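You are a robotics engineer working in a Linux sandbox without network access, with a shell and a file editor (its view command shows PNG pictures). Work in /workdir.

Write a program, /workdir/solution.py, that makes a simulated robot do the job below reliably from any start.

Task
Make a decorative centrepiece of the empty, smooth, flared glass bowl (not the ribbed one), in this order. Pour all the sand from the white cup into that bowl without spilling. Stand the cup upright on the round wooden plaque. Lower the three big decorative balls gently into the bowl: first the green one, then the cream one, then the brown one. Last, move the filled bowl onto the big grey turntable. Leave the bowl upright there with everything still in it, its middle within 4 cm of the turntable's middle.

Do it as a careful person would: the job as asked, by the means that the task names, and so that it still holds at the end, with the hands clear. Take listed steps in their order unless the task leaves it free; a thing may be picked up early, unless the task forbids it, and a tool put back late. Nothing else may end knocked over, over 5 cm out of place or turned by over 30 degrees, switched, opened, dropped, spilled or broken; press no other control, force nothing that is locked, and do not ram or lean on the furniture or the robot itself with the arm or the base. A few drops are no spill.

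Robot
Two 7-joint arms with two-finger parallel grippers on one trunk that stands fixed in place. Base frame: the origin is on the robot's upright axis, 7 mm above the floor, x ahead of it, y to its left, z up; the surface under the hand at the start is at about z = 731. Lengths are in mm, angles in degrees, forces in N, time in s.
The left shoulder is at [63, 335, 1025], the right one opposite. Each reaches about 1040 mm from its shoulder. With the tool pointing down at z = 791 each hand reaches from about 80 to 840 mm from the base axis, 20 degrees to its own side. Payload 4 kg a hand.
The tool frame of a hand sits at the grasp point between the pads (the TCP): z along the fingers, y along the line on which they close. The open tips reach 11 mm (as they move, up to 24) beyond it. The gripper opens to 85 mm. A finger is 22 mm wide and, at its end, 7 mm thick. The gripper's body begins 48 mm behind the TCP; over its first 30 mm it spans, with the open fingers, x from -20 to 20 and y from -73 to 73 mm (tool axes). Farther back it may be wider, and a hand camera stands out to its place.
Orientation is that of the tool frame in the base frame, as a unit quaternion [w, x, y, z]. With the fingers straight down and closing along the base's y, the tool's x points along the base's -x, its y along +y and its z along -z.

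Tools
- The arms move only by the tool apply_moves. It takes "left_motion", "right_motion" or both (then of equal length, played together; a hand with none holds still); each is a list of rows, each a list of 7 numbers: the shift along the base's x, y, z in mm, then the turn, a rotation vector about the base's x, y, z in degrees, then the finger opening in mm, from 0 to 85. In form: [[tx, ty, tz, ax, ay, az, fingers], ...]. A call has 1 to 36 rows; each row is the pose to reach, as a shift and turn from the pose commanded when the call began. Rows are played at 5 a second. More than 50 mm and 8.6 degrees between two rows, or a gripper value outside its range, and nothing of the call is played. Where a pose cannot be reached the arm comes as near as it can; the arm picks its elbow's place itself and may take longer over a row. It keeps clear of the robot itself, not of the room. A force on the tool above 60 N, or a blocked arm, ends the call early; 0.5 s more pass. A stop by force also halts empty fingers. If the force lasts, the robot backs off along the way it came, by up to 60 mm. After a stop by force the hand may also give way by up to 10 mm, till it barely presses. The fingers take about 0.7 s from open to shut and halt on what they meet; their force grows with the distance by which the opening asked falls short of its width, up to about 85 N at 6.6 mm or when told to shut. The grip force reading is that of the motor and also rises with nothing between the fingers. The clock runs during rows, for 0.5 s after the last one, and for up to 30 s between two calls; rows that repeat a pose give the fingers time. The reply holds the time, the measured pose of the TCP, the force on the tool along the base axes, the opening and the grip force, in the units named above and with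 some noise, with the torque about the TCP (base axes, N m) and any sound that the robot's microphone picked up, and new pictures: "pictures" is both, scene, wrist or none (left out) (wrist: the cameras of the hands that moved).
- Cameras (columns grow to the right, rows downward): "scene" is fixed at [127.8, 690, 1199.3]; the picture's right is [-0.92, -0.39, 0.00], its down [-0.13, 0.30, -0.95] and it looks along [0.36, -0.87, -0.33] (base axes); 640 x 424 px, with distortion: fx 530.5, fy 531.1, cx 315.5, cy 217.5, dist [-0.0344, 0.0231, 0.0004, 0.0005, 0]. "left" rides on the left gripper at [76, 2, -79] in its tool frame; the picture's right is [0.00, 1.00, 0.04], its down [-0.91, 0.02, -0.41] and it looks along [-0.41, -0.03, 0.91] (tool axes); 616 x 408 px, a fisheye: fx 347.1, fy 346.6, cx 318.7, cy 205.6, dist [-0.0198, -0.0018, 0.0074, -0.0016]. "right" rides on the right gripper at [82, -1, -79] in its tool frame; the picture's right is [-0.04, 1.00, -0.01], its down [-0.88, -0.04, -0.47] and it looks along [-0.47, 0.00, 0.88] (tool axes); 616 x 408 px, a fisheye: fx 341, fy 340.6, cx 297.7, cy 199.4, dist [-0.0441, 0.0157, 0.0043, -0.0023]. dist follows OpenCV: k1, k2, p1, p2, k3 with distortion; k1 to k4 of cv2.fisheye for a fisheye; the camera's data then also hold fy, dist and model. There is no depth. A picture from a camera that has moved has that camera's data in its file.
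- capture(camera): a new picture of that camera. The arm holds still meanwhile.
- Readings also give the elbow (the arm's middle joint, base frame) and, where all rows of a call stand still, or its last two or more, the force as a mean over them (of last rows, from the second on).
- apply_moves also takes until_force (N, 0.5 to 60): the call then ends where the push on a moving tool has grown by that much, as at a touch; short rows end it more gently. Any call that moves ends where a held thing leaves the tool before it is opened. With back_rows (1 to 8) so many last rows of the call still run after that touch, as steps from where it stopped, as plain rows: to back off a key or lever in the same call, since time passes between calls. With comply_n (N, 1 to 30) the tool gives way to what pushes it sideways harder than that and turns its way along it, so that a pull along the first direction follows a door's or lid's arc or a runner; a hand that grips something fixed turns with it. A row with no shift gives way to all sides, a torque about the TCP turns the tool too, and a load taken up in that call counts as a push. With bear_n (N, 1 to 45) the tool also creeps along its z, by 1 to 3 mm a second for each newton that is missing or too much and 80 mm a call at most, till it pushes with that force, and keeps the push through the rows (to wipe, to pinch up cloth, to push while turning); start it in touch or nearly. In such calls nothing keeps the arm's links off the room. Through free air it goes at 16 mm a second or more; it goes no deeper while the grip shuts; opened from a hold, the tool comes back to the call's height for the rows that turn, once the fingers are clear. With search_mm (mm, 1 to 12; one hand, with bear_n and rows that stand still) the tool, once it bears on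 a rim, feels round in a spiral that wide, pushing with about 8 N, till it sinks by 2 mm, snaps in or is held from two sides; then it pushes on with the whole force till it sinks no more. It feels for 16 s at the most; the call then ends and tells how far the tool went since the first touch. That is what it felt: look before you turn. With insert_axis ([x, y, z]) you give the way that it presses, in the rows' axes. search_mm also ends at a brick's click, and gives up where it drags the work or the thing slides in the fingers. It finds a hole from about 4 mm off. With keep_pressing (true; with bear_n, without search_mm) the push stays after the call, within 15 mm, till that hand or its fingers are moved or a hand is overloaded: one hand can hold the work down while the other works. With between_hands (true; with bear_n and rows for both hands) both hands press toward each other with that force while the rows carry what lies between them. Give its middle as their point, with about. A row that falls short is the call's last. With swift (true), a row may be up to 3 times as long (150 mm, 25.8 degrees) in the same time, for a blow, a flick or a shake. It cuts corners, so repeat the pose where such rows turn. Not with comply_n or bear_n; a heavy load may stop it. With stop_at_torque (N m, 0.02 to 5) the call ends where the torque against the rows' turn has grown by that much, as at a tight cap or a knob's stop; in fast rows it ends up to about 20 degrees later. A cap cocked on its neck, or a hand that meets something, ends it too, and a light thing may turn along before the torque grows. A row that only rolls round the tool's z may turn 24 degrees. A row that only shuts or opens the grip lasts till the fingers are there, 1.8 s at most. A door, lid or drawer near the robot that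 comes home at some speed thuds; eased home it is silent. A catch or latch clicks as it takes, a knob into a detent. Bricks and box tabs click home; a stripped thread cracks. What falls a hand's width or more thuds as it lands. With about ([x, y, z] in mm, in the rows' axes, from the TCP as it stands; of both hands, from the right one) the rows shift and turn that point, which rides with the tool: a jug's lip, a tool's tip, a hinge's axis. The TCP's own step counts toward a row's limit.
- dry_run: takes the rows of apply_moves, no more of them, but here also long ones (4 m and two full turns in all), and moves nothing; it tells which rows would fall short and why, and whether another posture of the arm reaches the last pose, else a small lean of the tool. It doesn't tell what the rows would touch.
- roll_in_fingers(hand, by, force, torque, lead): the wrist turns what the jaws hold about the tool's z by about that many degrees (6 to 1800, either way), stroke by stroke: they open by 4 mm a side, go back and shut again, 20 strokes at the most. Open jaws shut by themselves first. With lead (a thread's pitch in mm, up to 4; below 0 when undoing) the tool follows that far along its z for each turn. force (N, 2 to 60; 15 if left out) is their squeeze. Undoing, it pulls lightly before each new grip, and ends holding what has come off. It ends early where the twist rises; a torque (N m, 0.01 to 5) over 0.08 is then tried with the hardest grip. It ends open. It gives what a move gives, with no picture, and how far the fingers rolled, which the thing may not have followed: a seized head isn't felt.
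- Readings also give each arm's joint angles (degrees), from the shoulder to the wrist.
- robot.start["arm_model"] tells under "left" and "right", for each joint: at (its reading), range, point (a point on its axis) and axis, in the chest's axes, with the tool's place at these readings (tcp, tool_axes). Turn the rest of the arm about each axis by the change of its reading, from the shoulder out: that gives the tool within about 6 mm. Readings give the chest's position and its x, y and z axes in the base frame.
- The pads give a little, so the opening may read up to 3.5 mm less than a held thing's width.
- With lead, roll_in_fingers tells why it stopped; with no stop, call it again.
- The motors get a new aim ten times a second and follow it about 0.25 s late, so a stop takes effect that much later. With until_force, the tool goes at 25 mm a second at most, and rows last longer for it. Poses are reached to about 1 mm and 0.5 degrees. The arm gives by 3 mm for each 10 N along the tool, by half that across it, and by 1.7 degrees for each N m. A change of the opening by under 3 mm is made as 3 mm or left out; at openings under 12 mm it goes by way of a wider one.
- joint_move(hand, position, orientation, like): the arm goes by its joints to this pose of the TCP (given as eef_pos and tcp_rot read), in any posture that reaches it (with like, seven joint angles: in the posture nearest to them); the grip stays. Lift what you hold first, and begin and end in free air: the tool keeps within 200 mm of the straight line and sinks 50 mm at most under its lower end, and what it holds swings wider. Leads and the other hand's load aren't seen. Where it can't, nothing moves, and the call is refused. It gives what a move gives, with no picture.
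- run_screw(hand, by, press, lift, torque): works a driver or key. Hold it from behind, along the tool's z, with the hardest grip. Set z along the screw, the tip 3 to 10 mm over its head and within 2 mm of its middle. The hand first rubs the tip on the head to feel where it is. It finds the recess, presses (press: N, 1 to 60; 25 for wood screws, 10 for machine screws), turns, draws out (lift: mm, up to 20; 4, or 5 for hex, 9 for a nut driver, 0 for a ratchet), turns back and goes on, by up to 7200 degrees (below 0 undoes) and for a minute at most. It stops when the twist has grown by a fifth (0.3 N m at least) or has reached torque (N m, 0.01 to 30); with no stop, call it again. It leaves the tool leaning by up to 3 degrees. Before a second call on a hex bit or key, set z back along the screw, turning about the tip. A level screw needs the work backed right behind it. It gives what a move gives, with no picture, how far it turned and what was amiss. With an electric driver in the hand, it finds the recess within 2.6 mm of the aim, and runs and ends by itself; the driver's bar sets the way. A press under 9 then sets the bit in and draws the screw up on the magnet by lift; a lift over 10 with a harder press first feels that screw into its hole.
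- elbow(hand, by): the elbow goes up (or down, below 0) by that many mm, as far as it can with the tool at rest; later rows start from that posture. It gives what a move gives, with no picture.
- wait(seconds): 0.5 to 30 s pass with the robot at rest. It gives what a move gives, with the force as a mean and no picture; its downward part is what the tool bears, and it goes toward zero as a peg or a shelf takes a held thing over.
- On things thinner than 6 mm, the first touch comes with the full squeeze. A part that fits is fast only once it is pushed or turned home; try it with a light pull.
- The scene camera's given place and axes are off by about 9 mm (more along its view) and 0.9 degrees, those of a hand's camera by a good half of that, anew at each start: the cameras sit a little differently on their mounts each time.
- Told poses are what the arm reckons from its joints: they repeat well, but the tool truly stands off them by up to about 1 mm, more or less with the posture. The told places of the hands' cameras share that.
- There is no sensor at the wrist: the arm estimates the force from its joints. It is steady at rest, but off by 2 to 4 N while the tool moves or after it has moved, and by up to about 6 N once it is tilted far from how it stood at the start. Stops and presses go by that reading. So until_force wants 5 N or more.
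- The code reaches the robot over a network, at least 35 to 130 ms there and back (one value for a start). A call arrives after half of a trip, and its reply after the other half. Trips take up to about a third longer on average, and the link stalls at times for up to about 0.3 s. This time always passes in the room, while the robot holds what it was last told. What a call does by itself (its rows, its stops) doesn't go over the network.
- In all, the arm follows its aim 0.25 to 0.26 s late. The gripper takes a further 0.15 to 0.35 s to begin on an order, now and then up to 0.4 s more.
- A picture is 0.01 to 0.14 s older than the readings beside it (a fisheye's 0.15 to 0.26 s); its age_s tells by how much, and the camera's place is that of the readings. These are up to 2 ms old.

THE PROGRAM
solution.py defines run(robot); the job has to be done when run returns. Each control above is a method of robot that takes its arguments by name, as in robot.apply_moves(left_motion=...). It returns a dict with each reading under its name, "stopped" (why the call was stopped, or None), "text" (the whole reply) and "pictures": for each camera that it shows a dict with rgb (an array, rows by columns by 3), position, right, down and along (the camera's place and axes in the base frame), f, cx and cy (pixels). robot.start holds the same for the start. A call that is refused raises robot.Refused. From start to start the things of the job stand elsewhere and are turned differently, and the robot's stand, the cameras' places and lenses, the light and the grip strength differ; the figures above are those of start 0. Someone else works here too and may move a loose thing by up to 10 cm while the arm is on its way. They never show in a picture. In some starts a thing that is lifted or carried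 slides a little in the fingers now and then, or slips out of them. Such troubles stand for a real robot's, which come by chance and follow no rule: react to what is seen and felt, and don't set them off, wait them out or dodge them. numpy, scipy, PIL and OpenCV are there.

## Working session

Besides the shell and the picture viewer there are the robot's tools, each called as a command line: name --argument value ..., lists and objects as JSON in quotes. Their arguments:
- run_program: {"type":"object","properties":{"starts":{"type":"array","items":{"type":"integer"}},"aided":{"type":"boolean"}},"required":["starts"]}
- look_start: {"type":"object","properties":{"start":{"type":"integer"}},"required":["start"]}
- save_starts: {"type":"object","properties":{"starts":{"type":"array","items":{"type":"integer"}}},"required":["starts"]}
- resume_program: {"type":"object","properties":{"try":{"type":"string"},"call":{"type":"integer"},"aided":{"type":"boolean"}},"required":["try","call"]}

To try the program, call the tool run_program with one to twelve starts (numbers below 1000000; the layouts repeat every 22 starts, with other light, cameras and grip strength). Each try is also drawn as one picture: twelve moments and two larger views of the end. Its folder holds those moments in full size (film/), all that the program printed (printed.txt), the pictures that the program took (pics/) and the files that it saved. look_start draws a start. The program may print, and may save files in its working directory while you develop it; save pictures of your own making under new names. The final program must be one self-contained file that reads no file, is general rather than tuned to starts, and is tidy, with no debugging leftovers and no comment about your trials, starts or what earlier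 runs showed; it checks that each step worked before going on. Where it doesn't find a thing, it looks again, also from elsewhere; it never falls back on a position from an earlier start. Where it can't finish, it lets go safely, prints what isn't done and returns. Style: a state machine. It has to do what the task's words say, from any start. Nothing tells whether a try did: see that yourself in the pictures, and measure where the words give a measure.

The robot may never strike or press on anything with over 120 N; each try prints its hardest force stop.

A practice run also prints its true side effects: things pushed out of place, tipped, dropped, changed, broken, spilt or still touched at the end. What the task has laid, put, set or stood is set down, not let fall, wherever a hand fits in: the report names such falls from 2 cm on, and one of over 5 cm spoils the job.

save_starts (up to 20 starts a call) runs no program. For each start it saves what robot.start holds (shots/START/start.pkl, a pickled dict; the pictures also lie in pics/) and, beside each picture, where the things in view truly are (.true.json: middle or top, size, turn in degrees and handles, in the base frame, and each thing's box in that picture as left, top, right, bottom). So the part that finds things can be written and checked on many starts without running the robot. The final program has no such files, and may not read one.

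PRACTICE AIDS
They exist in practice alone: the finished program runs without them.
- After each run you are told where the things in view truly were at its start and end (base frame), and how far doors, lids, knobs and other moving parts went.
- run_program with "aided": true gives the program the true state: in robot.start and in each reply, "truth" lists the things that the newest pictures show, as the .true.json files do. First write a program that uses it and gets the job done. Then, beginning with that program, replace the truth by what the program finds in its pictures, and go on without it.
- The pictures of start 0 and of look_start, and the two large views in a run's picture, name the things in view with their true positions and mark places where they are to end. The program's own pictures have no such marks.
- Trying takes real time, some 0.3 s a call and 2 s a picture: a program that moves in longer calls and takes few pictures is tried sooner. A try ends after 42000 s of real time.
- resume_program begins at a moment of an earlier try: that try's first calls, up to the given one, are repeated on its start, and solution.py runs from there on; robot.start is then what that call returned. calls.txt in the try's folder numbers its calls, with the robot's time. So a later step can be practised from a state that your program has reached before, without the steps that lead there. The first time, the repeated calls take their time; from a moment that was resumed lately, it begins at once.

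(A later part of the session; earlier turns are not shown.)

```bash
cd /workdir; sed -n 420,760p dev/m_job.py
```

```text
STAND_OFFSETS = range(-120, 121, 15)  # of the fingers from the arm's own plane, at the plaque
ROUNDS = 5  # of looking and correcting within one step
ATTEMPTS = 4  # at one step
FAULTS = (Trouble, ValueError, cv2.error)  # the last two where pictures give a fit nothing to work on


class State(Enum):
    SURVEY = auto()
    GRIP_CUP = auto()
    POUR = auto()
    STAND_CUP = auto()
    GRIP_BALL = auto()
    LOWER_BALL = auto()
    GRIP_BOWL = auto()
    SET_BOWL = auto()
    INSPECT = auto()
    RECOVER = auto()
    GIVE_UP = auto()
    DONE = auto()


def retreat(pose):
    """The way of open fingers off what they have let go."""
    return shifted(pose, back=65), shifted(pose, back=85, up=45)


def best_plan(options, rehearse, what, tries=12):
    """The best of (merit, plan) options, once the rehearsal's room is added to the merit."""
    best = None
    for merit, plan in sorted(options, key=lambda o: -o[0]):
        if best is not None and (merit <= best[0] or tries <= 0):
            break
        trial = rehearse(plan)
        tries -= 1
        if trial is not None and trial.clearance > 1 and trial.margin > 2:
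            value = merit + min(trial.clearance - 20, 0) + min(trial.margin - 12, 0)
            if best is None or value > best[0]:
                best = value, plan, trial
    if best is None:
        raise Trouble(f"there is no clear way to {what}")
    return best[1:]


class Job(Workplace):
    """The state machine: each state is a method that does one step, checks it and names the next."""

    def __init__(self, robot):
        super().__init__(robot)
        self.surveyed = self.tipped = self.poured = self.cup_stands = self.bowl_stands = False
        self.failures = Counter()

    def run(self):
        handlers = {
            State.SURVEY: self.survey,
            State.GRIP_CUP: self.grip_cup,
            State.POUR: self.pour,
            State.STAND_CUP: self.stand_cup,
            State.GRIP_BALL: self.grip_ball,
            State.LOWER_BALL: self.lower_ball,
            State.GRIP_BOWL: self.grip_bowl,
            State.SET_BOWL: self.set_bowl,
            State.INSPECT: self.inspect,
            State.RECOVER: self.recover,
            State.GIVE_UP: self.give_up,
        }
        state = State.SURVEY
        while state is not State.DONE:
            try:
                state = handlers[state]()
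            except FAULTS as trouble:
                print(f"{state.name}: {trouble}")
                step = self.next_step(), len(self.in_bowl)
                self.failures[step] += 1
                state = State.RECOVER if self.failures[step] <= ATTEMPTS else State.GIVE_UP

    def next_step(self):
        """The state that begins the first step not yet done."""
        if not self.surveyed:
            return State.SURVEY
        if not (self.poured and self.cup_stands):
            return State.GRIP_CUP
        if len(self.in_bowl) < len(self.balls):
            return State.GRIP_BALL
        return State.INSPECT if self.bowl_stands else State.GRIP_BOWL

    @property
    def next_ball(self):
        return next(ball for ball in self.balls if ball not in self.in_bowl)

    # ---- shared moves

    def choose_arm(self, plan, hands=HANDS):
        """Work with the first of these hands for which there is a plan."""
        for hand in hands[:-1]:
            self.arm, self.helper = self.arms[hand], self.other(self.arms[hand])
            with contextlib.suppress(Trouble):
                plan()
                break
        else:
            self.arm, self.helper = self.arms[hands[-1]], self.other(self.arms[hands[-1]])
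        self.park(self.helper)

    def approach(self, thing, plan):
        """Bring the open fingers round a thing, looking at every stage and following if it has been moved.

        plan() gives the stages, the last being the grip, and the posture at the first one.
        """
        for _ in range(ROUNDS):
            stages, q = plan()
            planned_for = thing.centre.copy()
            self.travel(self.arm, stages[0], q)
            for i in range(len(stages)):
                view = self.look(self.arm)
                moved = self.follow(thing, view, free=0.1)
                drift = thing.centre - planned_for
                off_plan = norm(drift) > 12 or (i == len(stages) - 1 and moved > 7)
                if off_plan or (i == 0 and self.notice([view], [thing])):
                    if i:
                        self.arm.move(*stages[i - 1::-1], step=25)
                    break
                p, rot = stages[min(i + 1, len(stages) - 1)]
                if i < len(stages) - 2:
                    self.arm.move((p + drift, rot), step=30)
                elif norm(p + drift - self.arm.pose[0]) > 1.5 and self.arm.move((p + drift, rot), step=5, touch=10):
                    raise Trouble(f"the fingers met something on their way to the {thing.name}")
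            else:
                return
        raise Trouble(f"the {thing.name} does not stay in its place")

    def pick_up(self, thing, rise=25, step=8):
        """Shut the fingers on a thing, and lift it."""
        width = self.grip_for(thing)[0]
        self.arm.set_fingers(max(width + 6, 12.5))
        self.arm.set_fingers(width - 3.5)
        self.check_grip(thing)
        self.hold = hold_of(thing, self.arm.pose)
        self.arm.move(shifted(self.arm.pose, up=rise), step=step)
        self.check_grip(thing)

    def upright_pose(self, hold, centre, az):
        """The pose that has a held thing upright with its centre there, the fingers pointing along az."""
        rot = Rotation.align_vectors([UP, heading(az)], [hold.axis, UP], weights=[np.inf, 1])[0].as_matrix()
        return centre - rot @ hold.centre, rot

    def let_go(self, opening, top=None):
        """Open the fingers and draw them off the thing, whose support rises by top over the table."""
        (p, rot), thing = self.arm.pose, self.hold.thing
        centre = p + rot @ self.hold.centre
        if top is not None:
            centre, thing.axis = at_height(centre, self.table + top + thing.height), UP
        self.shift(thing, centre)
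        self.arm.set_fingers(min(opening, self.arm.opening + 9))
        self.hold = None
        if opening > self.arm.fingers:
            self.arm.set_fingers(opening)
        self.draw_back()

    def draw_back(self):
        """Draw the open fingers clear, as far as the arm can."""
        with contextlib.suppress(FellShort):
            self.arm.move(*retreat(self.arm.pose), step=14)

    def land(self, pose):
        """Ease the held thing onto what bears it at about that pose."""
        self.arm.move(shifted(pose, up=11), step=6, angle=1.5)
        beyond, force = (8, 10) if self.hold.thing is self.bowl else (5, 6)
        self.lower(pose, beyond, force, tolerance=7)

    def set_down(self, support, az, hover):
        """Stand the held thing on the middle of a support; False if that has been moved meanwhile."""

        def target():
            centre = at_height(support.centre, self.table + self.top(support) + self.hold.thing.height)
            return self.upright_pose(self.hold, centre, az)

        for _ in range(ROUNDS):
            self.arm.move(shifted(target(), up=hover), step=18, angle=3)
            before = target()[0]
            if self.follow(support, *self.check_hold()) > 20:
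                return False
            if norm(target()[0] - before) < 6:
                break
        self.land(target())
        return True

    # ---- survey

    def survey(self):
        self.measure()
        self.surveyed = True
        return self.next_step()

    # ---- the cup

    def pour_poses(self, hold, side):
        """Poses that roll the cup over to that side while its lip comes over the middle of the bowl."""
        rim, poses = self.bowl.centre, []
        az = self.arm.kin.outward(rim)
        level = self.upright_pose(hold, rim, az)[1]
        lean = np.degrees(np.arccos(-level[2, 2]))
        for roll in POUR_ROLLS:
            pitch = (min(145 - lean, 92) - lean) * min(roll / 120, 1)
            rot = turn(heading(az - 90), pitch) @ level @ turn(UP, side * roll)
            axis = rot @ hold.axis
            lip = rot @ hold.centre + self.cup.radius * unit(axis * axis[2] - UP)
            z = rim[2] + np.interp(roll, [105, 150], [92, 108])
            poses.append((at_height(rim - min(roll / 100, 1) * lip, z), rot))
        return poses

    def cup_route(self, start, end):
        """From one upright pose of the cup to another, swinging round the shoulder above the other things."""
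        z = max(start[0][2], end[0][2])
        shoulder = self.arm.kin.shoulder
        reach = min(norm(start[0][:2] - shoulder[:2]), norm(end[0][:2] - shoulder[:2]))
        middle = (start[0] + end[0]) / 2
        middle = at_height(shoulder, z) + heading(self.arm.kin.outward(middle)) * np.clip(reach - 90, 540, 680)
        rot = turn(rotvec(end[1] @ start[1].T), 0.6) @ start[1]
        way = [(middle, rot)] if norm(end[0][:2] - start[0][:2]) > 150 else []
        return [(at_height(start[0], z), start[1]), *way, (at_height(end[0], z), end[1])]

    def plan_cup_grip(self):
        cup, kin, options = self.cup, self.arm.kin, []
        tilt = Rotation.align_vectors([cup.axis], [UP])[0].as_matrix()
        leans = (CUP_LEAN, 75, 88, 40, 20) if self.tipped else (CUP_LEAN,)
        short_of_axis = 5 + 0.9 * (cup.radius - cup.nominal_radius)
        for offset, lean in itertools.product(range(-180, 180, 10), leans):
            rot = tilt @ tool_axes(kin.outward(cup.centre) + offset, lean)
            grip = shifted((cup.centre - CUP_GRIP_DEPTH * cup.axis, rot), back=short_of_axis)
            stages = [shifted(grip, back=90, up=70), shifted(grip, back=72), grip]
            room = self.clearance(np.vstack([carried(hand_spheres(OPEN), s) for s in stages]), [cup])
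            awkward = 0.06 * abs(offset + 15) if cup.upright else 15 * rot[2, 2]
            if room > 0:
                options.append((min(room, 8) + 0.3 * min(room, 35) - awkward - 0.1 * abs(lean - CUP_LEAN), stages))

        def rehearse(stages):
            grip, hold = stages[-1], hold_of(cup, stages[-1])
            q = kin.posture(stages[0], bends=(60, -60) if self.tipped else (-60,))
            if q is None or (self.over_plaque(hold) is None if self.tipped else q[5] > 5):
                return None
            onward = [shifted(grip, up=120)] if self.tipped else self.cup_route(grip, self.pour_poses(hold, 1)[0])
            return self.rehearse(self.arm, q, stages[1:] + onward, hand_spheres(OPEN), [cup])

        stages, trial = best_plan(options, rehearse, "grip the cup", tries=60)
        return stages, trial.postures[0]

    def grip_cup(self):
        self.choose_arm(self.plan_cup_grip, HANDS if self.tipped else HANDS[:1])
        self.arm.set_fingers(OPEN)
        self.approach(self.cup, self.plan_cup_grip)
        self.pick_up(self.cup)
        if self.tipped:
            self.arm.move(shifted(self.arm.pose, up=95), step=20)
            self.poured = self.cup_is_empty(self.check_hold()[0])
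        if not self.poured:
            return State.POUR
        goal = self.over_plaque(self.hold)
        if goal is not None:
            self.travel(self.arm, *goal)
        return State.STAND_CUP

    def over_plaque(self, hold):
        """A pose, and its posture, from which a cup held like that can go down upright onto the plaque; or None."""
        arm, tool = self.arm, np.vstack([hand_spheres(OPEN), self.load_spheres(hold)])
        centre = at_height(self.plaque.centre, self.table + self.cup.height + 100)
        for offset in sorted(STAND_OFFSETS, key=abs):
            pose = self.upright_pose(hold, centre, arm.kin.outward(centre) + offset)
            q = arm.kin.posture(pose)
            trial = q is not None and self.rehearse(arm, q, [shifted(pose, up=-85)], tool, [self.plaque, self.cup])
            if trial and trial.clearance > 6 and trial.margin > 5:
                return pose, q
        return None

    def plan_pour(self):
        def rehearse(poses):
            way = self.cup_route(self.arm.pose, poses[0]) + poses
            return self.rehearse(self.arm, self.arm.joints, way, self.tool_spheres(self.arm))

        return best_plan([(-4 * side, self.pour_poses(self.hold, side)) for side in (-1, 1)], rehearse, "pour")

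    def cup_is_empty(self, view):
        """Whether the floor of the held cup shows no sand."""
        (p, rot), cup = self.arm.pose, self.cup
        axis = rot @ self.hold.axis
        return sand_share(view, p + rot @ self.hold.centre - 0.9 * cup.height * axis, 0.65 * cup.radius, axis) < 0.15

    def pour(self):
        for _ in range(ROUNDS):
            poses, trial = self.plan_pour()
            if self.watch(self.bowl, trial.postures):
                continue
            self.arm.move(*self.cup_route(self.arm.pose, poses[0]), poses[0], step=28, angle=5)
            before = self.hold.centre
            if self.follow(self.bowl, *self.check_hold()) > 8 or norm(self.hold.centre - before) > 5:
                continue
            self.arm.move(*poses[1:5], step=15, angle=5)
            if self.follow(self.bowl, self.look(self.helper)) > 10:
                self.arm.move(*poses[3::-1], step=15, angle=5)
                continue
            self.tipped, self.cup.colour, self.cup.colour_depth = True, sand_or_grey, 0.0
            self.arm.move(*poses[5:9], step=10, angle=2.2)
            self.link.call("wait", seconds=1.5)
            self.arm.move(*poses[9:], step=10, angle=2)
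            self.link.call("wait", seconds=2.5)
            self.arm.move(*poses[-2::-1], step=20, angle=6)
            own, watched = self.check_hold()
            self.poured = self.cup_is_empty(own)
            if self.poured:
                if sand_share(watched, self.bowl.centre - 0.8 * self.bowl.height * UP, 0.3 * self.bowl.radius) < 0.1:
                    print("The cup is empty, but little sand is to be seen in the bowl.")
                return State.STAND_CUP
        raise Trouble("the sand is not all in the bowl")

    def plan_cup_stand(self):
        centre = at_height(self.plaque.centre, self.table + self.top(self.plaque) + self.cup.height)
        outward = self.arm.kin.outward(centre)

        def rehearse(az):
            end = self.upright_pose(self.hold, centre, az)
            way = self.cup_route(self.arm.pose, shifted(end, up=95)) + [shifted(end, up=5)]
            return self.rehearse(self.arm, self.arm.joints, way, self.tool_spheres(self.arm), [self.plaque])

        options = [(-0.15 * abs(offset), outward + offset) for offset in STAND_OFFSETS]
        az, trial = best_plan(options, rehearse, "stand the cup on the plaque", tries=20)
        return az, self.cup_route(self.arm.pose, shifted(self.upright_pose(self.hold, centre, az), up=95)), trial

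    def stand_cup(self):
        for _ in range(ROUNDS):
            az, route, trial = self.plan_cup_stand()
            if self.watch(self.plaque, trial.postures):
                continue
            self.arm.move(*route, step=32, angle=5)
            views = self.check_hold()
            if self.follow(self.plaque, *views) > 15 or self.notice(views, [self.plaque]):
                continue
            if self.set_down(self.plaque, az, CUP_HOVER):
                self.let_go(OPEN, top=self.top(self.plaque))
                self.check_cup([self.look(self.arm), self.look(self.helper)])
                self.park(self.helper)
                return self.next_step()
        raise Trouble("the plaque does not stay in its place")
```

```bash
cd /workdir; sed -n 760,1075p dev/m_job.py
```

```text
    def check_cup(self, views):
        self.cup_stands = False
        self.follow(self.cup, *views, free=3)
        for view in views:
            view.hide(self.cup.ends(self.cup.centre - self.cup.height / 2 * UP, UP, 16), border=2)
        self.follow(self.plaque, *views)
        rise = self.cup.centre[2] - self.table - self.cup.height - self.top(self.plaque)
        if self.plaque.across(self.cup.centre) > 0.4 * self.plaque.radius or abs(rise) > 7:
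            raise Trouble("the cup does not stand on the plaque")
        self.cup_stands = True

    # ---- the balls

    def plan_ball_grip(self):
        ball, options = self.next_ball, []
        for lean, roll in itertools.product((0, 15, 30, 45), range(-90, 91, 15)):
            grip = shifted(self.arm.planar(ball.centre, lean, roll), back=2)
            room = self.clearance(carried(hand_spheres(OPEN), grip), [ball])
            stages = [shifted(grip, back=140), shifted(grip, back=60), grip]
            options.append((min(room, 20) - 0.04 * abs(roll) - 0.12 * lean, stages))

        def rehearse(stages):
            q = self.arm.kin.posture(stages[0])
            way = stages[1:] + [shifted(stages[-1], up=140)]
            return None if q is None else self.rehearse(self.arm, q, way, hand_spheres(OPEN), [ball])

        stages, trial = best_plan(options, rehearse, f"grip the {ball.name}", tries=30)
        return stages, trial.postures[0]

    def grip_ball(self):
        ball = self.next_ball
        self.choose_arm(self.plan_ball_grip)
        self.arm.set_fingers(OPEN)
        self.approach(ball, self.plan_ball_grip)
        self.pick_up(ball)
        return State.LOWER_BALL

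    def ball_places(self):
        """(merit, place) for the held ball: low in the bowl, and leaving the near rim free for the fingers."""
        bowl = self.bowl
        near = self.bowl_carrier().kin.outward(bowl.centre) + 180
        if not self.in_bowl:
            return [(0.0, bowl.centre + 5 * heading(near) - 42 * bowl.scale * UP)]
        sides = np.arange(0, 360, 15)
        places = [bowl.resting_place(self.hold.thing.radius + 0.5, self.in_bowl, near + side) for side in sides]
        lowest = min(place[2] for place in places)
        merits = [lowest - place[2] - 14 * ramp(abs(wrap(side)), 120, 40) for side, place in zip(sides, places)]
        return sorted(zip(merits, places), key=lambda option: -option[0])[:8]

    def plan_ball_release(self):
        """The way over the bowl, the pose at which the fingers open, and their rehearsal."""
        ball, bowl, options = self.hold.thing, self.bowl, []
        hand = hand_spheres(2 * ball.radius + 8)
        top = max([bowl.centre[2]] + [b.centre[2] + b.radius for b in self.in_bowl]) + ball.radius + 25
        for (merit, place), lean, roll in itertools.product(self.ball_places(), (10, 20, 30, 40), range(-90, 91, 15)):
            rot = self.arm.planar(place, lean, roll)[1]
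            for rise in range(1, 15, 2):
                pose = place + rise * UP - rot @ self.hold.centre, rot
                gap = min(thing.gap(carried(hand, pose)) for thing in (bowl, *self.in_bowl))
                if gap > 0.5:
                    over = shifted(pose, up=top - place[2])
                    room = min(self.clearance(carried(hand, p), [bowl, *self.in_bowl]) for p in (pose, over))
                    value = merit - rise + 0.5 * min(gap, 8) + 0.5 * min(room, 25) - 0.02 * abs(roll) - 0.08 * lean
                    options.append((value, (over, pose)))
                    break

        def route(over):
            p, rot = self.arm.pose
            return [(at_height(p, max(p[2], over[0][2])), rot), over]

        def rehearse(plan):
            if not self.arm.kin.spans(plan[0]):
                return None
            way = route(plan[0]) + [plan[1], *retreat(plan[1])]
            return self.rehearse(self.arm, self.arm.joints, way, hand, [bowl, *self.in_bowl])

        (over, pose), trial = best_plan(options, rehearse, f"lower the {ball.name} into the bowl", tries=80)
        return route(over), pose, trial

    def lower_ball(self):
        ball = self.hold.thing
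        for _ in range(ROUNDS):
            route, pose, trial = self.plan_ball_release()
            planned_for, held_at = self.bowl.centre.copy(), self.hold.centre

            def correction():
                self.follow(self.bowl, *self.check_hold())
                return self.bowl.centre - planned_for - pose[1] @ (self.hold.centre - held_at)

            if self.watch(self.bowl, trial.postures):
                continue
            self.arm.move(*route, step=32, angle=6)
            change = correction()
            if norm(change) > 6:
                continue
            self.arm.move((at_height(pose[0] + change, max(pose[0][2] + 24, self.bowl.centre[2])), pose[1]), step=15)
            change = correction()
            if norm(change) > 8:
                continue
            self.lower((pose[0] + change, pose[1]), beyond=0, tolerance=6 if self.in_bowl else 12)
            self.let_go(2 * ball.radius + 8)
            self.check_bowl([self.look(self.arm), self.look(self.helper)], ball)
            return self.next_step()
        raise Trouble("the bowl does not stay in its place")

    # ---- the bowl

    def bowl_carrier(self):
        """The arm that needs to stretch least for the bowl's way, or else for its first part."""
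        def stretch(arm):
            start, end = (arm.kin.stretch(thing.centre) for thing in (self.bowl, self.turntable))
            return max(start, min(end, CARRY_REACH))

        return min(self.arms.values(), key=stretch)

    def bowl_goal(self):
        """Where the bowl's foot is to go: the turntable, or a free place halfway where the other arm takes over."""
        if self.arm.kin.stretch(self.turntable.centre) < CARRY_REACH:
            return at_height(self.turntable.centre, self.table + self.top(self.turntable))
        places = grid_in(SHARED_AREA, 25.0, [self.table])
        room = np.min([thing.distance(places + 5 * UP) for thing in self.things([self.bowl, *self.balls])], axis=0)
        return places[np.argmax(np.minimum(room, 130) - 0.02 * norm(places - self.bowl.centre))]

    def rim_pose(self, centre, az, roll):
        """The pose that has the near wall of a bowl with that centre between the pads."""
        return shifted((centre - self.bowl.radius * heading(az), tool_axes(az, RIM_LEAN, roll)), back=-RIM_GRIP_DEPTH)

    def bowl_routes(self, hold, start):
        """(merit, (azimuth at the end, way)) for carrying the bowl low and level to over the turntable."""
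        first = start[0] + start[1] @ hold.centre
        z = self.table + self.top(self.turntable) + self.bowl.height + BOWL_HOVER
        first, last = at_height(first, z), at_height(self.bowl_goal(), z)
        az, load, options = azimuth(start[1][:, 2]), self.load_spheres(hold), []
        for offset, swerve in itertools.product((0, -20, 20, -40, 40), (0, 40, 80, 120, 160)):
            end = az + wrap(self.arm.kin.outward(last) + offset - az)
            way = [self.upright_pose(hold, first + u * (last - first) - [swerve * k, 0, 0], az + u * (end - az))
                   for u, k in ((0, 0), (0.05, 0.6), (0.25, 1), (0.5, 1), (0.75, 1), (0.95, 0.6), (1, 0))]
            swept = np.vstack([carried(load, p) for p in way[1:-1]])
            room = self.clearance(swept, [self.bowl, self.turntable, *self.balls])
            options.append((min(room, 35) - 0.1 * abs(offset) - 0.04 * swerve, (end, way)))
        return options

    def rehearse_carry(self, hold, q, way):
        tool = np.vstack([hand_spheres(RIM_OPENING), self.load_spheres(hold)])
        return self.rehearse(self.arm, q, way, tool, [self.bowl, self.turntable, *self.balls], laden=True)

    def plan_bowl_grip(self):
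        bowl, hand, options = self.bowl, hand_spheres(RIM_OPENING), []
        for offset, roll in itertools.product(range(-80, 81, 10), (90, -90)):
            grip = self.rim_pose(bowl.centre, self.arm.kin.outward(bowl.centre) + offset, roll)
            stages = [shifted(grip, back=90, up=30), shifted(grip, back=50), grip]
            spheres = np.vstack([carried(hand, shifted(grip, back=back)) for back in (0, 15, 30, 50)])
            gap = min(ball.gap(spheres) for ball in self.in_bowl)
            room = self.clearance(spheres, [bowl, *self.balls])
            if gap > -4:
                options.append((1.5 * min(gap, 10) + 0.5 * min(room, 25) - 0.1 * abs(offset) + roll / 90, stages))

        def rehearse(stages):
            q, hold = self.arm.kin.posture(stages[0]), hold_of(bowl, stages[-1])
            reach = None if q is None else self.rehearse(self.arm, q, stages[1:], hand, [bowl, *self.balls])
            if reach is None:
                return None
            for _, (_, way) in sorted(self.bowl_routes(hold, stages[-1]), key=lambda o: -o[0])[:4]:
                carry = self.rehearse_carry(hold, reach.postures[-1], way)
                if carry is not None and carry.margin > 2:
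                    return reach._replace(margin=min(reach.margin, carry.margin))
            return None

        stages, trial = best_plan(options, rehearse, "grip the bowl")
        return stages, trial.postures[0]

    def plan_carry(self, hold):
        return best_plan(self.bowl_routes(hold, self.arm.pose),
                         lambda plan: self.rehearse_carry(hold, self.arm.joints, plan[1]), "carry the bowl")

    def grip_bowl(self):
        self.choose_arm(self.plan_bowl_grip, [self.bowl_carrier().hand])
        views = self.close_looks(self.turntable.centre, sides=(0,), rise=320)
        self.follow(self.turntable, *views)
        self.notice(views, [self.turntable])
        self.arm.set_fingers(RIM_OPENING)
        self.approach(self.bowl, self.plan_bowl_grip)
        firm = hold_of(self.bowl, self.arm.pose)
        self.post_helper(self.bowl.centre, self.plan_carry(firm)[1].postures)
        self.pick_up(self.bowl, rise=25, step=4)
        self.check_hold()
        if slide_between(firm, self.hold) > 11:
            raise Trouble("the bowl has slid toward the finger tips")
        return State.SET_BOWL

    def set_bowl(self):
        for _ in range(ROUNDS):
            (az, way), _ = self.plan_carry(self.hold)
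            self.arm.move(way[0], step=8, angle=2)
            self.arm.move(*way[1:], step=16, angle=3)
            if self.bowl_goal()[2] == self.table:
                self.check_hold()
                self.land(self.upright_pose(self.hold, self.bowl_goal() + self.bowl.height * UP, az))
                self.let_go(RIM_OPENING, top=0)
                return State.GRIP_BOWL
            leaving = self.rehearse_carry(self.hold, self.arm.joints, retreat(way[-1]))
            moved = self.watch(self.turntable, leaving.postures if leaving else [self.arm.joints])
            if not moved and self.set_down(self.turntable, az, BOWL_HOVER):
                self.let_go(RIM_OPENING, top=self.top(self.turntable))
                self.bowl_stands = True
                self.park(self.helper)
                return State.INSPECT
            self.park(self.helper)
        raise Trouble("the turntable does not stay in its place")

    # ---- checking and putting right

    def inspect(self):
        """Look at the whole result once more."""
        self.bowl_stands = False
        self.arm.set_fingers(OPEN)
        views = self.close_looks(self.bowl.centre, rise=240)
        self.check_bowl(views)
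        self.follow(self.turntable, *views)
        off = self.turntable.across(self.bowl.centre)
        if off > 25:
            raise Trouble(f"the bowl stands {off:.0f} mm off the turntable's middle")
        self.bowl_stands = True
        self.check_cup(self.close_looks(self.cup.centre, rise=230))
        self.park(self.arm)
        print(f"The centrepiece is done; the bowl stands {off:.0f} mm from the turntable's middle.")
        return State.DONE

    def put_back(self):
        """Stand the held thing where it was taken from."""
        arm, hold, thing = self.arm, self.hold, self.hold.thing
        p, now = arm.pose
        rot = Rotation.align_vectors([thing.axis], [hold.taken_at[1] @ hold.axis])[0].as_matrix() @ hold.taken_at[1]
        home = thing.centre - rot @ hold.centre, rot
        level = self.upright_pose(hold, p, azimuth(now[:, 2]))[1] if thing is self.cup else now
        lift = 25 if norm((p - home[0])[:2]) < 30 else 60 if thing is self.bowl else 130
        z = max(p[2], home[0][2] + lift)
        way = (at_height(p, z), level), (at_height(home[0], z), rot)
        trial = self.rehearse(arm, arm.joints, way, self.tool_spheres(arm))
        if thing is self.bowl or (trial and trial.clearance > 0 and norm(rotvec(level @ now.T)) < 60):
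            arm.move(*way, step=18, angle=4)
        else:
            self.travel(arm, way[1])
        self.land(home)
        self.let_go(min(arm.opening + 25, OPEN))

    def free_hand(self):
        """Put back what is still held, open the fingers and draw the hand clear. True if a thing was dropped."""
        arm, hold = self.arm, self.hold
        self.link.call("wait", seconds=1.5)
        if hold and arm.squeezes():
            self.put_back()
            return False
        if hold:
            p, rot = arm.pose
            self.shift(hold.thing, at_height(p + rot @ hold.centre, hold.thing.centre[2]))
            self.hold = None
        if self.table is not None and arm.pose[0][2] < self.table + 170:
            arm.set_fingers(max(arm.opening + 12, RIM_OPENING))
            self.draw_back()
        return hold is not None

    def recover(self):
        """Free the hand and find the things of the next step again."""
        dropped = self.free_hand()
        self.arm.set_fingers(OPEN)
        self.park(self.helper)
        if not self.surveyed:
            return State.SURVEY
        return self.recover_cup(dropped) if self.next_step() is State.GRIP_CUP else self.recover_bowl(dropped)

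    def recover_cup(self, dropped):
        if not self.tipped:
            for thing in (self.cup, self.bowl):
                self.find_again(thing, [self.table + thing.height])
            return State.GRIP_CUP
        self.find_empty_cup()
        self.find_again(self.plaque, [self.plaque.centre[2]])
        if self.poured and self.cup.upright and not dropped:
            with contextlib.suppress(Trouble):
                self.check_cup(self.close_looks(self.cup.centre, rise=230))
        return self.next_step()

    def recover_bowl(self, dropped):
        waiting = [ball for ball in self.balls if ball not in self.in_bowl][:1]
        level = self.table + self.bowl.height
        self.find_again(self.bowl, [level] if waiting else [level, level + self.top(self.turntable)])
        views = self.close_looks(self.bowl.centre, sides=(-60, 0, 60), rise=230)
        with contextlib.suppress(Trouble):
            self.check_bowl(views, *(ball for ball in waiting if self.bowl.across(ball.centre) < 130))
        if dropped and waiting and waiting[0] in self.in_bowl:
            print(f"The {waiting[0].name} has fallen into the bowl instead of being lowered.")
        target = self.next_ball if self.next_step() is State.GRIP_BALL else self.turntable
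        self.find_again(target, [self.table + target.height])
        return self.next_step()

    def give_up(self):
        for action in (self.free_hand, lambda: self.park(self.helper), lambda: self.park(self.arm)):
            try:
                action()
            except FAULTS as trouble:
                print(f"While letting go: {trouble}")
        steps = [("pour the sand into the bowl", self.poured), ("stand the cup on the plaque", self.cup_stands),
                 *((f"lower the {ball.name} into the bowl", ball in self.in_bowl) for ball in self.balls),
                 ("move the bowl onto the turntable", self.bowl_stands)]
        print("Not done:", "; ".join(name for name, done in steps if not done) or "the last check")
        return State.DONE


def run(robot):
    Job(robot).run()
```

```bash
cd /workdir; cat dev/m_motion.py
```

```text
"""Make a centrepiece: pour the sand into the flared bowl, stand the cup on the plaque, lower the
green, cream and brown balls into the bowl, and move the bowl onto the turntable.

The hand cameras calibrate themselves in a survey, and every thing is found by fitting its round
outline. One arm works at a time, while the other one's camera watches what the held thing hides.
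Each motion is rehearsed on a model of the arm first. The job runs as a state machine (see Job).
"""
import contextlib
import copy
import itertools
from collections import Counter, namedtuple
from enum import Enum, auto

import cv2
import numpy as np
from scipy.optimize import least_squares
from scipy.spatial.distance import cdist
from scipy.spatial.transform import Rotation

HANDS = ("left", "right")
UP = np.array([0.0, 0.0, 1.0])
OPEN = 85.0


class Trouble(Exception):
    """A step did not work as planned."""


class FellShort(Trouble):
    """An arm was not stopped, but did not get all the way."""


# ---------------------------------------------------------------- geometry

def norm(v):
    return np.linalg.norm(v, axis=-1)


def unit(v):
    return v / np.maximum(norm(v), 1e-9)[..., None]


def turn(axis, degrees):
    """Rotation matrix for a turn about a unit axis."""
    return cv2.Rodrigues(np.radians(degrees) * np.asarray(axis, float))[0]


def rotvec(rot):
    """Rotation vector of a rotation matrix, in degrees."""
    return Rotation.from_matrix(rot).as_rotvec(degrees=True)


def heading(degrees):
    """Level unit vector(s) at an azimuth."""
    a = np.radians(degrees)
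    return np.stack([np.cos(a), np.sin(a), np.zeros_like(a)], -1)


def azimuth(v):
    return np.degrees(np.arctan2(v[..., 1], v[..., 0]))


def wrap(degrees):
    return (degrees + 180.0) % 360.0 - 180.0


def at_height(p, z):
    return np.array([p[0], p[1], z], float)


def tool_axes(az, lean, roll=0.0):
    """Fingers leaning from straight down toward azimuth az; at roll 0 the camera is on that side."""
    return turn(UP, az) @ turn([0, 1, 0], -lean) @ np.diag([1.0, -1.0, -1.0]) @ turn(UP, roll)


def resample(poses, step, angle):
    """Rows along a chain of poses that start and end softly, at most step mm and angle degrees apart."""
    turns = [rotvec(b[1] @ a[1].T) for a, b in zip(poses, poses[1:])]
    spans = [max(norm(b[0] - a[0]) / step, norm(w) / angle, 1e-6) for a, b, w in zip(poses, poses[1:], turns)]
    marks = np.r_[0.0, np.cumsum(spans)]
    count = 1
    while True:
        pace = np.minimum(1.0, np.minimum(np.arange(1, count + 1), np.arange(count, 0, -1)) / 3.0)
        if pace.sum() >= marks[-1]:
            break
        count += 1
    rows = []
    for s in np.cumsum(pace) * marks[-1] / pace.sum():
        i = min(np.searchsorted(marks, s) - 1, len(spans) - 1)
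        u = (s - marks[i]) / spans[i]
        rows.append((poses[i][0] + u * (poses[i + 1][0] - poses[i][0]), turn(turns[i], u) @ poses[i][1]))
    return rows


# ---------------------------------------------------------------- arms

def tip_reach(opening):
    """How far the finger tips stand beyond the TCP."""
    return 24.0 - 13.0 * (opening / OPEN) ** 2.5


def hand_spheres(opening):
    """The hand as spheres (x, y, z, radius) in the tool frame."""
    half, tip = opening / 2, tip_reach(opening)
    side = [(x, half + 3.5, tip - 4, 4.5) for x in (-7, 0, 7)] + [(x, half + 6, tip - 16, 7) for x in (-5, 5)]
    side += [(0, half + 11, tip - 33, 13), (0, half + 16, tip - 55, 18), (0, 25 + 0.6 * half, -70, 22),
             (55, 25, -155, 27)]
    middle = [(0, 0, -88, 40), (0, 0, -130, 46), (85, 0, -92, 30), (55, 0, -112, 20), (-48, 0, -122, 27)]
    return np.vstack([side, np.array(side) * [1, -1, 1, 1], middle])


def carried(spheres, pose):
    """Spheres of the tool frame in the base frame."""
    return np.c_[pose[0] + spheres[:, :3] @ pose[1].T, spheres[:, 3]]


def shifted(pose, up=0.0, back=0.0):
    """The pose raised, and drawn back along the fingers."""
    return pose[0] + up * UP - back * pose[1][:, 2], pose[1]


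class Kinematics:
    """Joint model of one arm; angles in degrees."""

    def __init__(self, start, hand):
        model = start["arm_model"][hand]
        origin, axes = np.array(start["chest position"]), np.array(start["chest axes"])
        self.zero = np.array(model["at"])
        self.low, self.high = np.array(model["range"]).T
        self.points = np.array(model["point"]) @ axes + origin
        self.axes = unit(np.array(model["axis"]) @ axes)
        self.tcp = np.array(model["tcp"]) @ axes + origin
        self.tool = (np.array(model["tool_axes"]) @ axes).T
        self.shoulder = at_height(self.points[0], self.points[1][2])

    def forward(self, q):
        """TCP, tool axes, and the points and axes of the joints."""
        rot, shift, points, axes = np.eye(3), np.zeros(3), [], []
        for point, axis, angle in zip(self.points, self.axes, q - self.zero):
            points.append(rot @ point + shift)
            axes.append(rot @ axis)
            rot = rot @ turn(axis, angle)
            shift = points[-1] - rot @ point
        return rot @ self.tcp + shift, rot @ self.tool, np.array(points), np.array(axes)

    def track(self, q, pose, free=np.ones(7), rounds=6):
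        """Least joint change from q that reaches the pose, and by how many mm it still misses."""
        for _ in range(rounds):
            tcp, rot, points, axes = self.forward(q)
            error = np.r_[pose[0] - tcp, 300 * np.radians(rotvec(pose[1] @ rot.T))]
            if norm(error) < 0.3:
                break
            jac = np.vstack([np.cross(axes, tcp - points).T, 300 * axes.T]) * free
            change = np.degrees(jac.T @ np.linalg.solve(jac @ jac.T + 30 * np.eye(6), error))
            q = np.clip(q + change / max(1.0, np.abs(change).max() / 25), self.low, self.high)
        return q, norm(error)

    def outward(self, p):
        """Azimuth of the arm's own upright plane when the TCP is at p."""
        return azimuth(np.asarray(p)[:2] - self.shoulder[:2])

    def stretch(self, p):
        return norm(p[:2] - self.shoulder[:2])

    def spheres(self, q, tool):
        """The arm's links and the given spheres of its tool frame, in the base frame."""
        tcp, rot, points, _ = self.forward(q)
        chain = points[1], points[3], points[5], points[6]
        links = np.vstack([np.linspace(a, b, 7)[:-1] for a, b in zip(chain, chain[1:])])
        radii = np.repeat([62, 52, 60, 48], [8, 4, 1, 5])
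        return np.vstack([np.c_[links, radii], carried(tool, (tcp, rot))])

    def margin(self, q):
        return np.minimum(q - self.low, self.high - q).min()

    def wrist(self, pose):
        return pose[0] - norm(self.tcp - self.points[5]) * pose[1][:, 2]

    def spans(self, pose):
        """Whether the arm is long enough for a pose."""
        length = norm(self.points[3] - self.points[1]) + norm(self.points[5] - self.points[3])
        return norm(self.wrist(pose) - self.shoulder) < length - 6

    def posture(self, pose, bends=(60, -60)):
        """Elbow-up joint angles for a pose with the most room to the joints' ends, or None."""
        best = None
        for bend in bends if self.spans(pose) else ():
            q = np.array([self.outward(self.wrist(pose)) * self.axes[0][2], 35, 0, 95, 0, bend, 0.0])
            x = self.forward(q)[1].T @ pose[1][:, 0]
            q[6] = np.clip(azimuth(x) * (self.axes[6] @ self.tool[:, 2]), -150, 150)
            q, miss = self.track(q, pose, free=np.array([1, 1, 0, 1, 1, 1, 1.0]), rounds=25)
            q, miss = self.track(q, pose) if miss < 40 else (q, miss)
            room = min(self.margin(q), 40) - 0.1 * abs(q[4])
            if miss < 1 and self.margin(q) > 4 and (best is None or room > best[0]):
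                best = room, q
        return None if best is None else best[1]


class Arm:
    """One arm, moved by absolute poses (position, tool axes)."""

    def __init__(self, link, hand):
        self.link, self.hand = link, hand
        self.kin = Kinematics(link.robot.start, hand)
        self.fingers = OPEN

    def read(self, name):
        return np.array(self.link.readings[f"{self.hand}_{name}"], float)

    @property
    def pose(self):
        return self.read("eef_pos"), Rotation.from_quat(np.roll(self.read("tcp_rot"), -1)).as_matrix()

    @property
    def joints(self):
        return self.read("joint angles")

    @property
    def opening(self):
        return float(np.clip(self.read("opening"), 0, OPEN))

    def planar(self, p, lean, roll=0.0):
        """The pose at p with the fingers leaning outward in the arm's own plane."""
        return np.array(p, float), tool_axes(self.kin.outward(p), lean, roll)

    def aimed(self, eye, target, roll):
        """A pose with the camera at eye, looking past the fingers at the target."""
        rot = self.planar(eye, 15, roll)[1]
        swing = Rotation.align_vectors([unit(target - eye)], [rot @ unit(np.array([-0.33, 0, 0.94]))])[0]
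        rot = swing.as_matrix() @ rot
        return eye - rot @ [79, 0, -79], rot

    def rows(self, poses):
        p, rot = self.pose
        return [[*map(float, q - p), *map(float, rotvec(r @ rot.T)), self.fingers] for q, r in poses]

    def move(self, *poses, step=45.0, angle=7.5, touch=None):
        """Go through the poses in straight lines. With touch (N), stop at that push and return True."""
        options = {"until_force": touch} if touch else {}
        rest = list(poses)
        while rest:
            path = resample([self.pose, *rest], step, angle)
            count = 22 if len(path) > 36 or (len(path) > 24 and angle > 4.5) else len(path)
            rest = path[count:]
            if rest:
                path = resample([self.pose, *path[:count]], step, angle)
            stopped = self.link.call("apply_moves", **{f"{self.hand}_motion": self.rows(path)}, **options)["stopped"]
            if stopped and touch and "as was asked" in stopped:
                return True
            self.check_arrival(path[-1], stopped)
        return False

    def is_at(self, pose, mm, degrees):
        return norm(self.pose[0] - pose[0]) < mm and norm(rotvec(self.pose[1] @ pose[1].T)) < degrees

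    def check_arrival(self, pose, stopped):
        if stopped:
            raise Trouble(stopped)
        if not self.is_at(pose, 10, 5):
            raise FellShort(f"the {self.hand} hand fell short of its pose")

    def set_fingers(self, opening):
        self.fingers = float(np.clip(opening, 0, OPEN))
        self.link.call("apply_moves", **{f"{self.hand}_motion": [[0] * 6 + [self.fingers]] * 4})

    def tighten(self, force, least):
        """Close until the grip has that force or the motor gives all it has, but not under the least opening."""
        while self.read("gripper_force") < force and self.opening - self.fingers < 7 and self.fingers - 3 >= least:
            self.set_fingers(self.fingers - 3)

    def squeezes(self):
        """Whether something keeps the fingers from the opening that they were told."""
        return self.opening > self.fingers + 1.5

    def jump(self, pose, q, splits=3):
        """Go by the joints through free air to a pose, in the posture q; a refused way is taken in halves."""
        quat = np.roll(Rotation.from_matrix(pose[1]).as_quat(), 1)
        try:
            reply = self.link.call("joint_move", hand=self.hand, position=pose[0].tolist(),
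                                   orientation=quat.tolist(), like=q.tolist())
        except Trouble:
            if not splits:
                raise
            half = (self.joints + q) / 2
            self.jump(self.kin.forward(half)[:2], half, splits - 1)
            self.jump(pose, q, splits - 1)
        else:
            self.check_arrival(pose, reply["stopped"])


class Link:
    """The robot's calls, with the newest readings kept."""

    def __init__(self, robot):
        self.robot = robot
        self.readings = dict(robot.start)

    def call(self, name, **arguments):
        try:
            reply = getattr(self.robot, name)(**arguments)
        except self.robot.Refused as refusal:
            raise Trouble(f"{name} was refused: {refusal}") from refusal
        self.readings.update(reply)
        return reply
```

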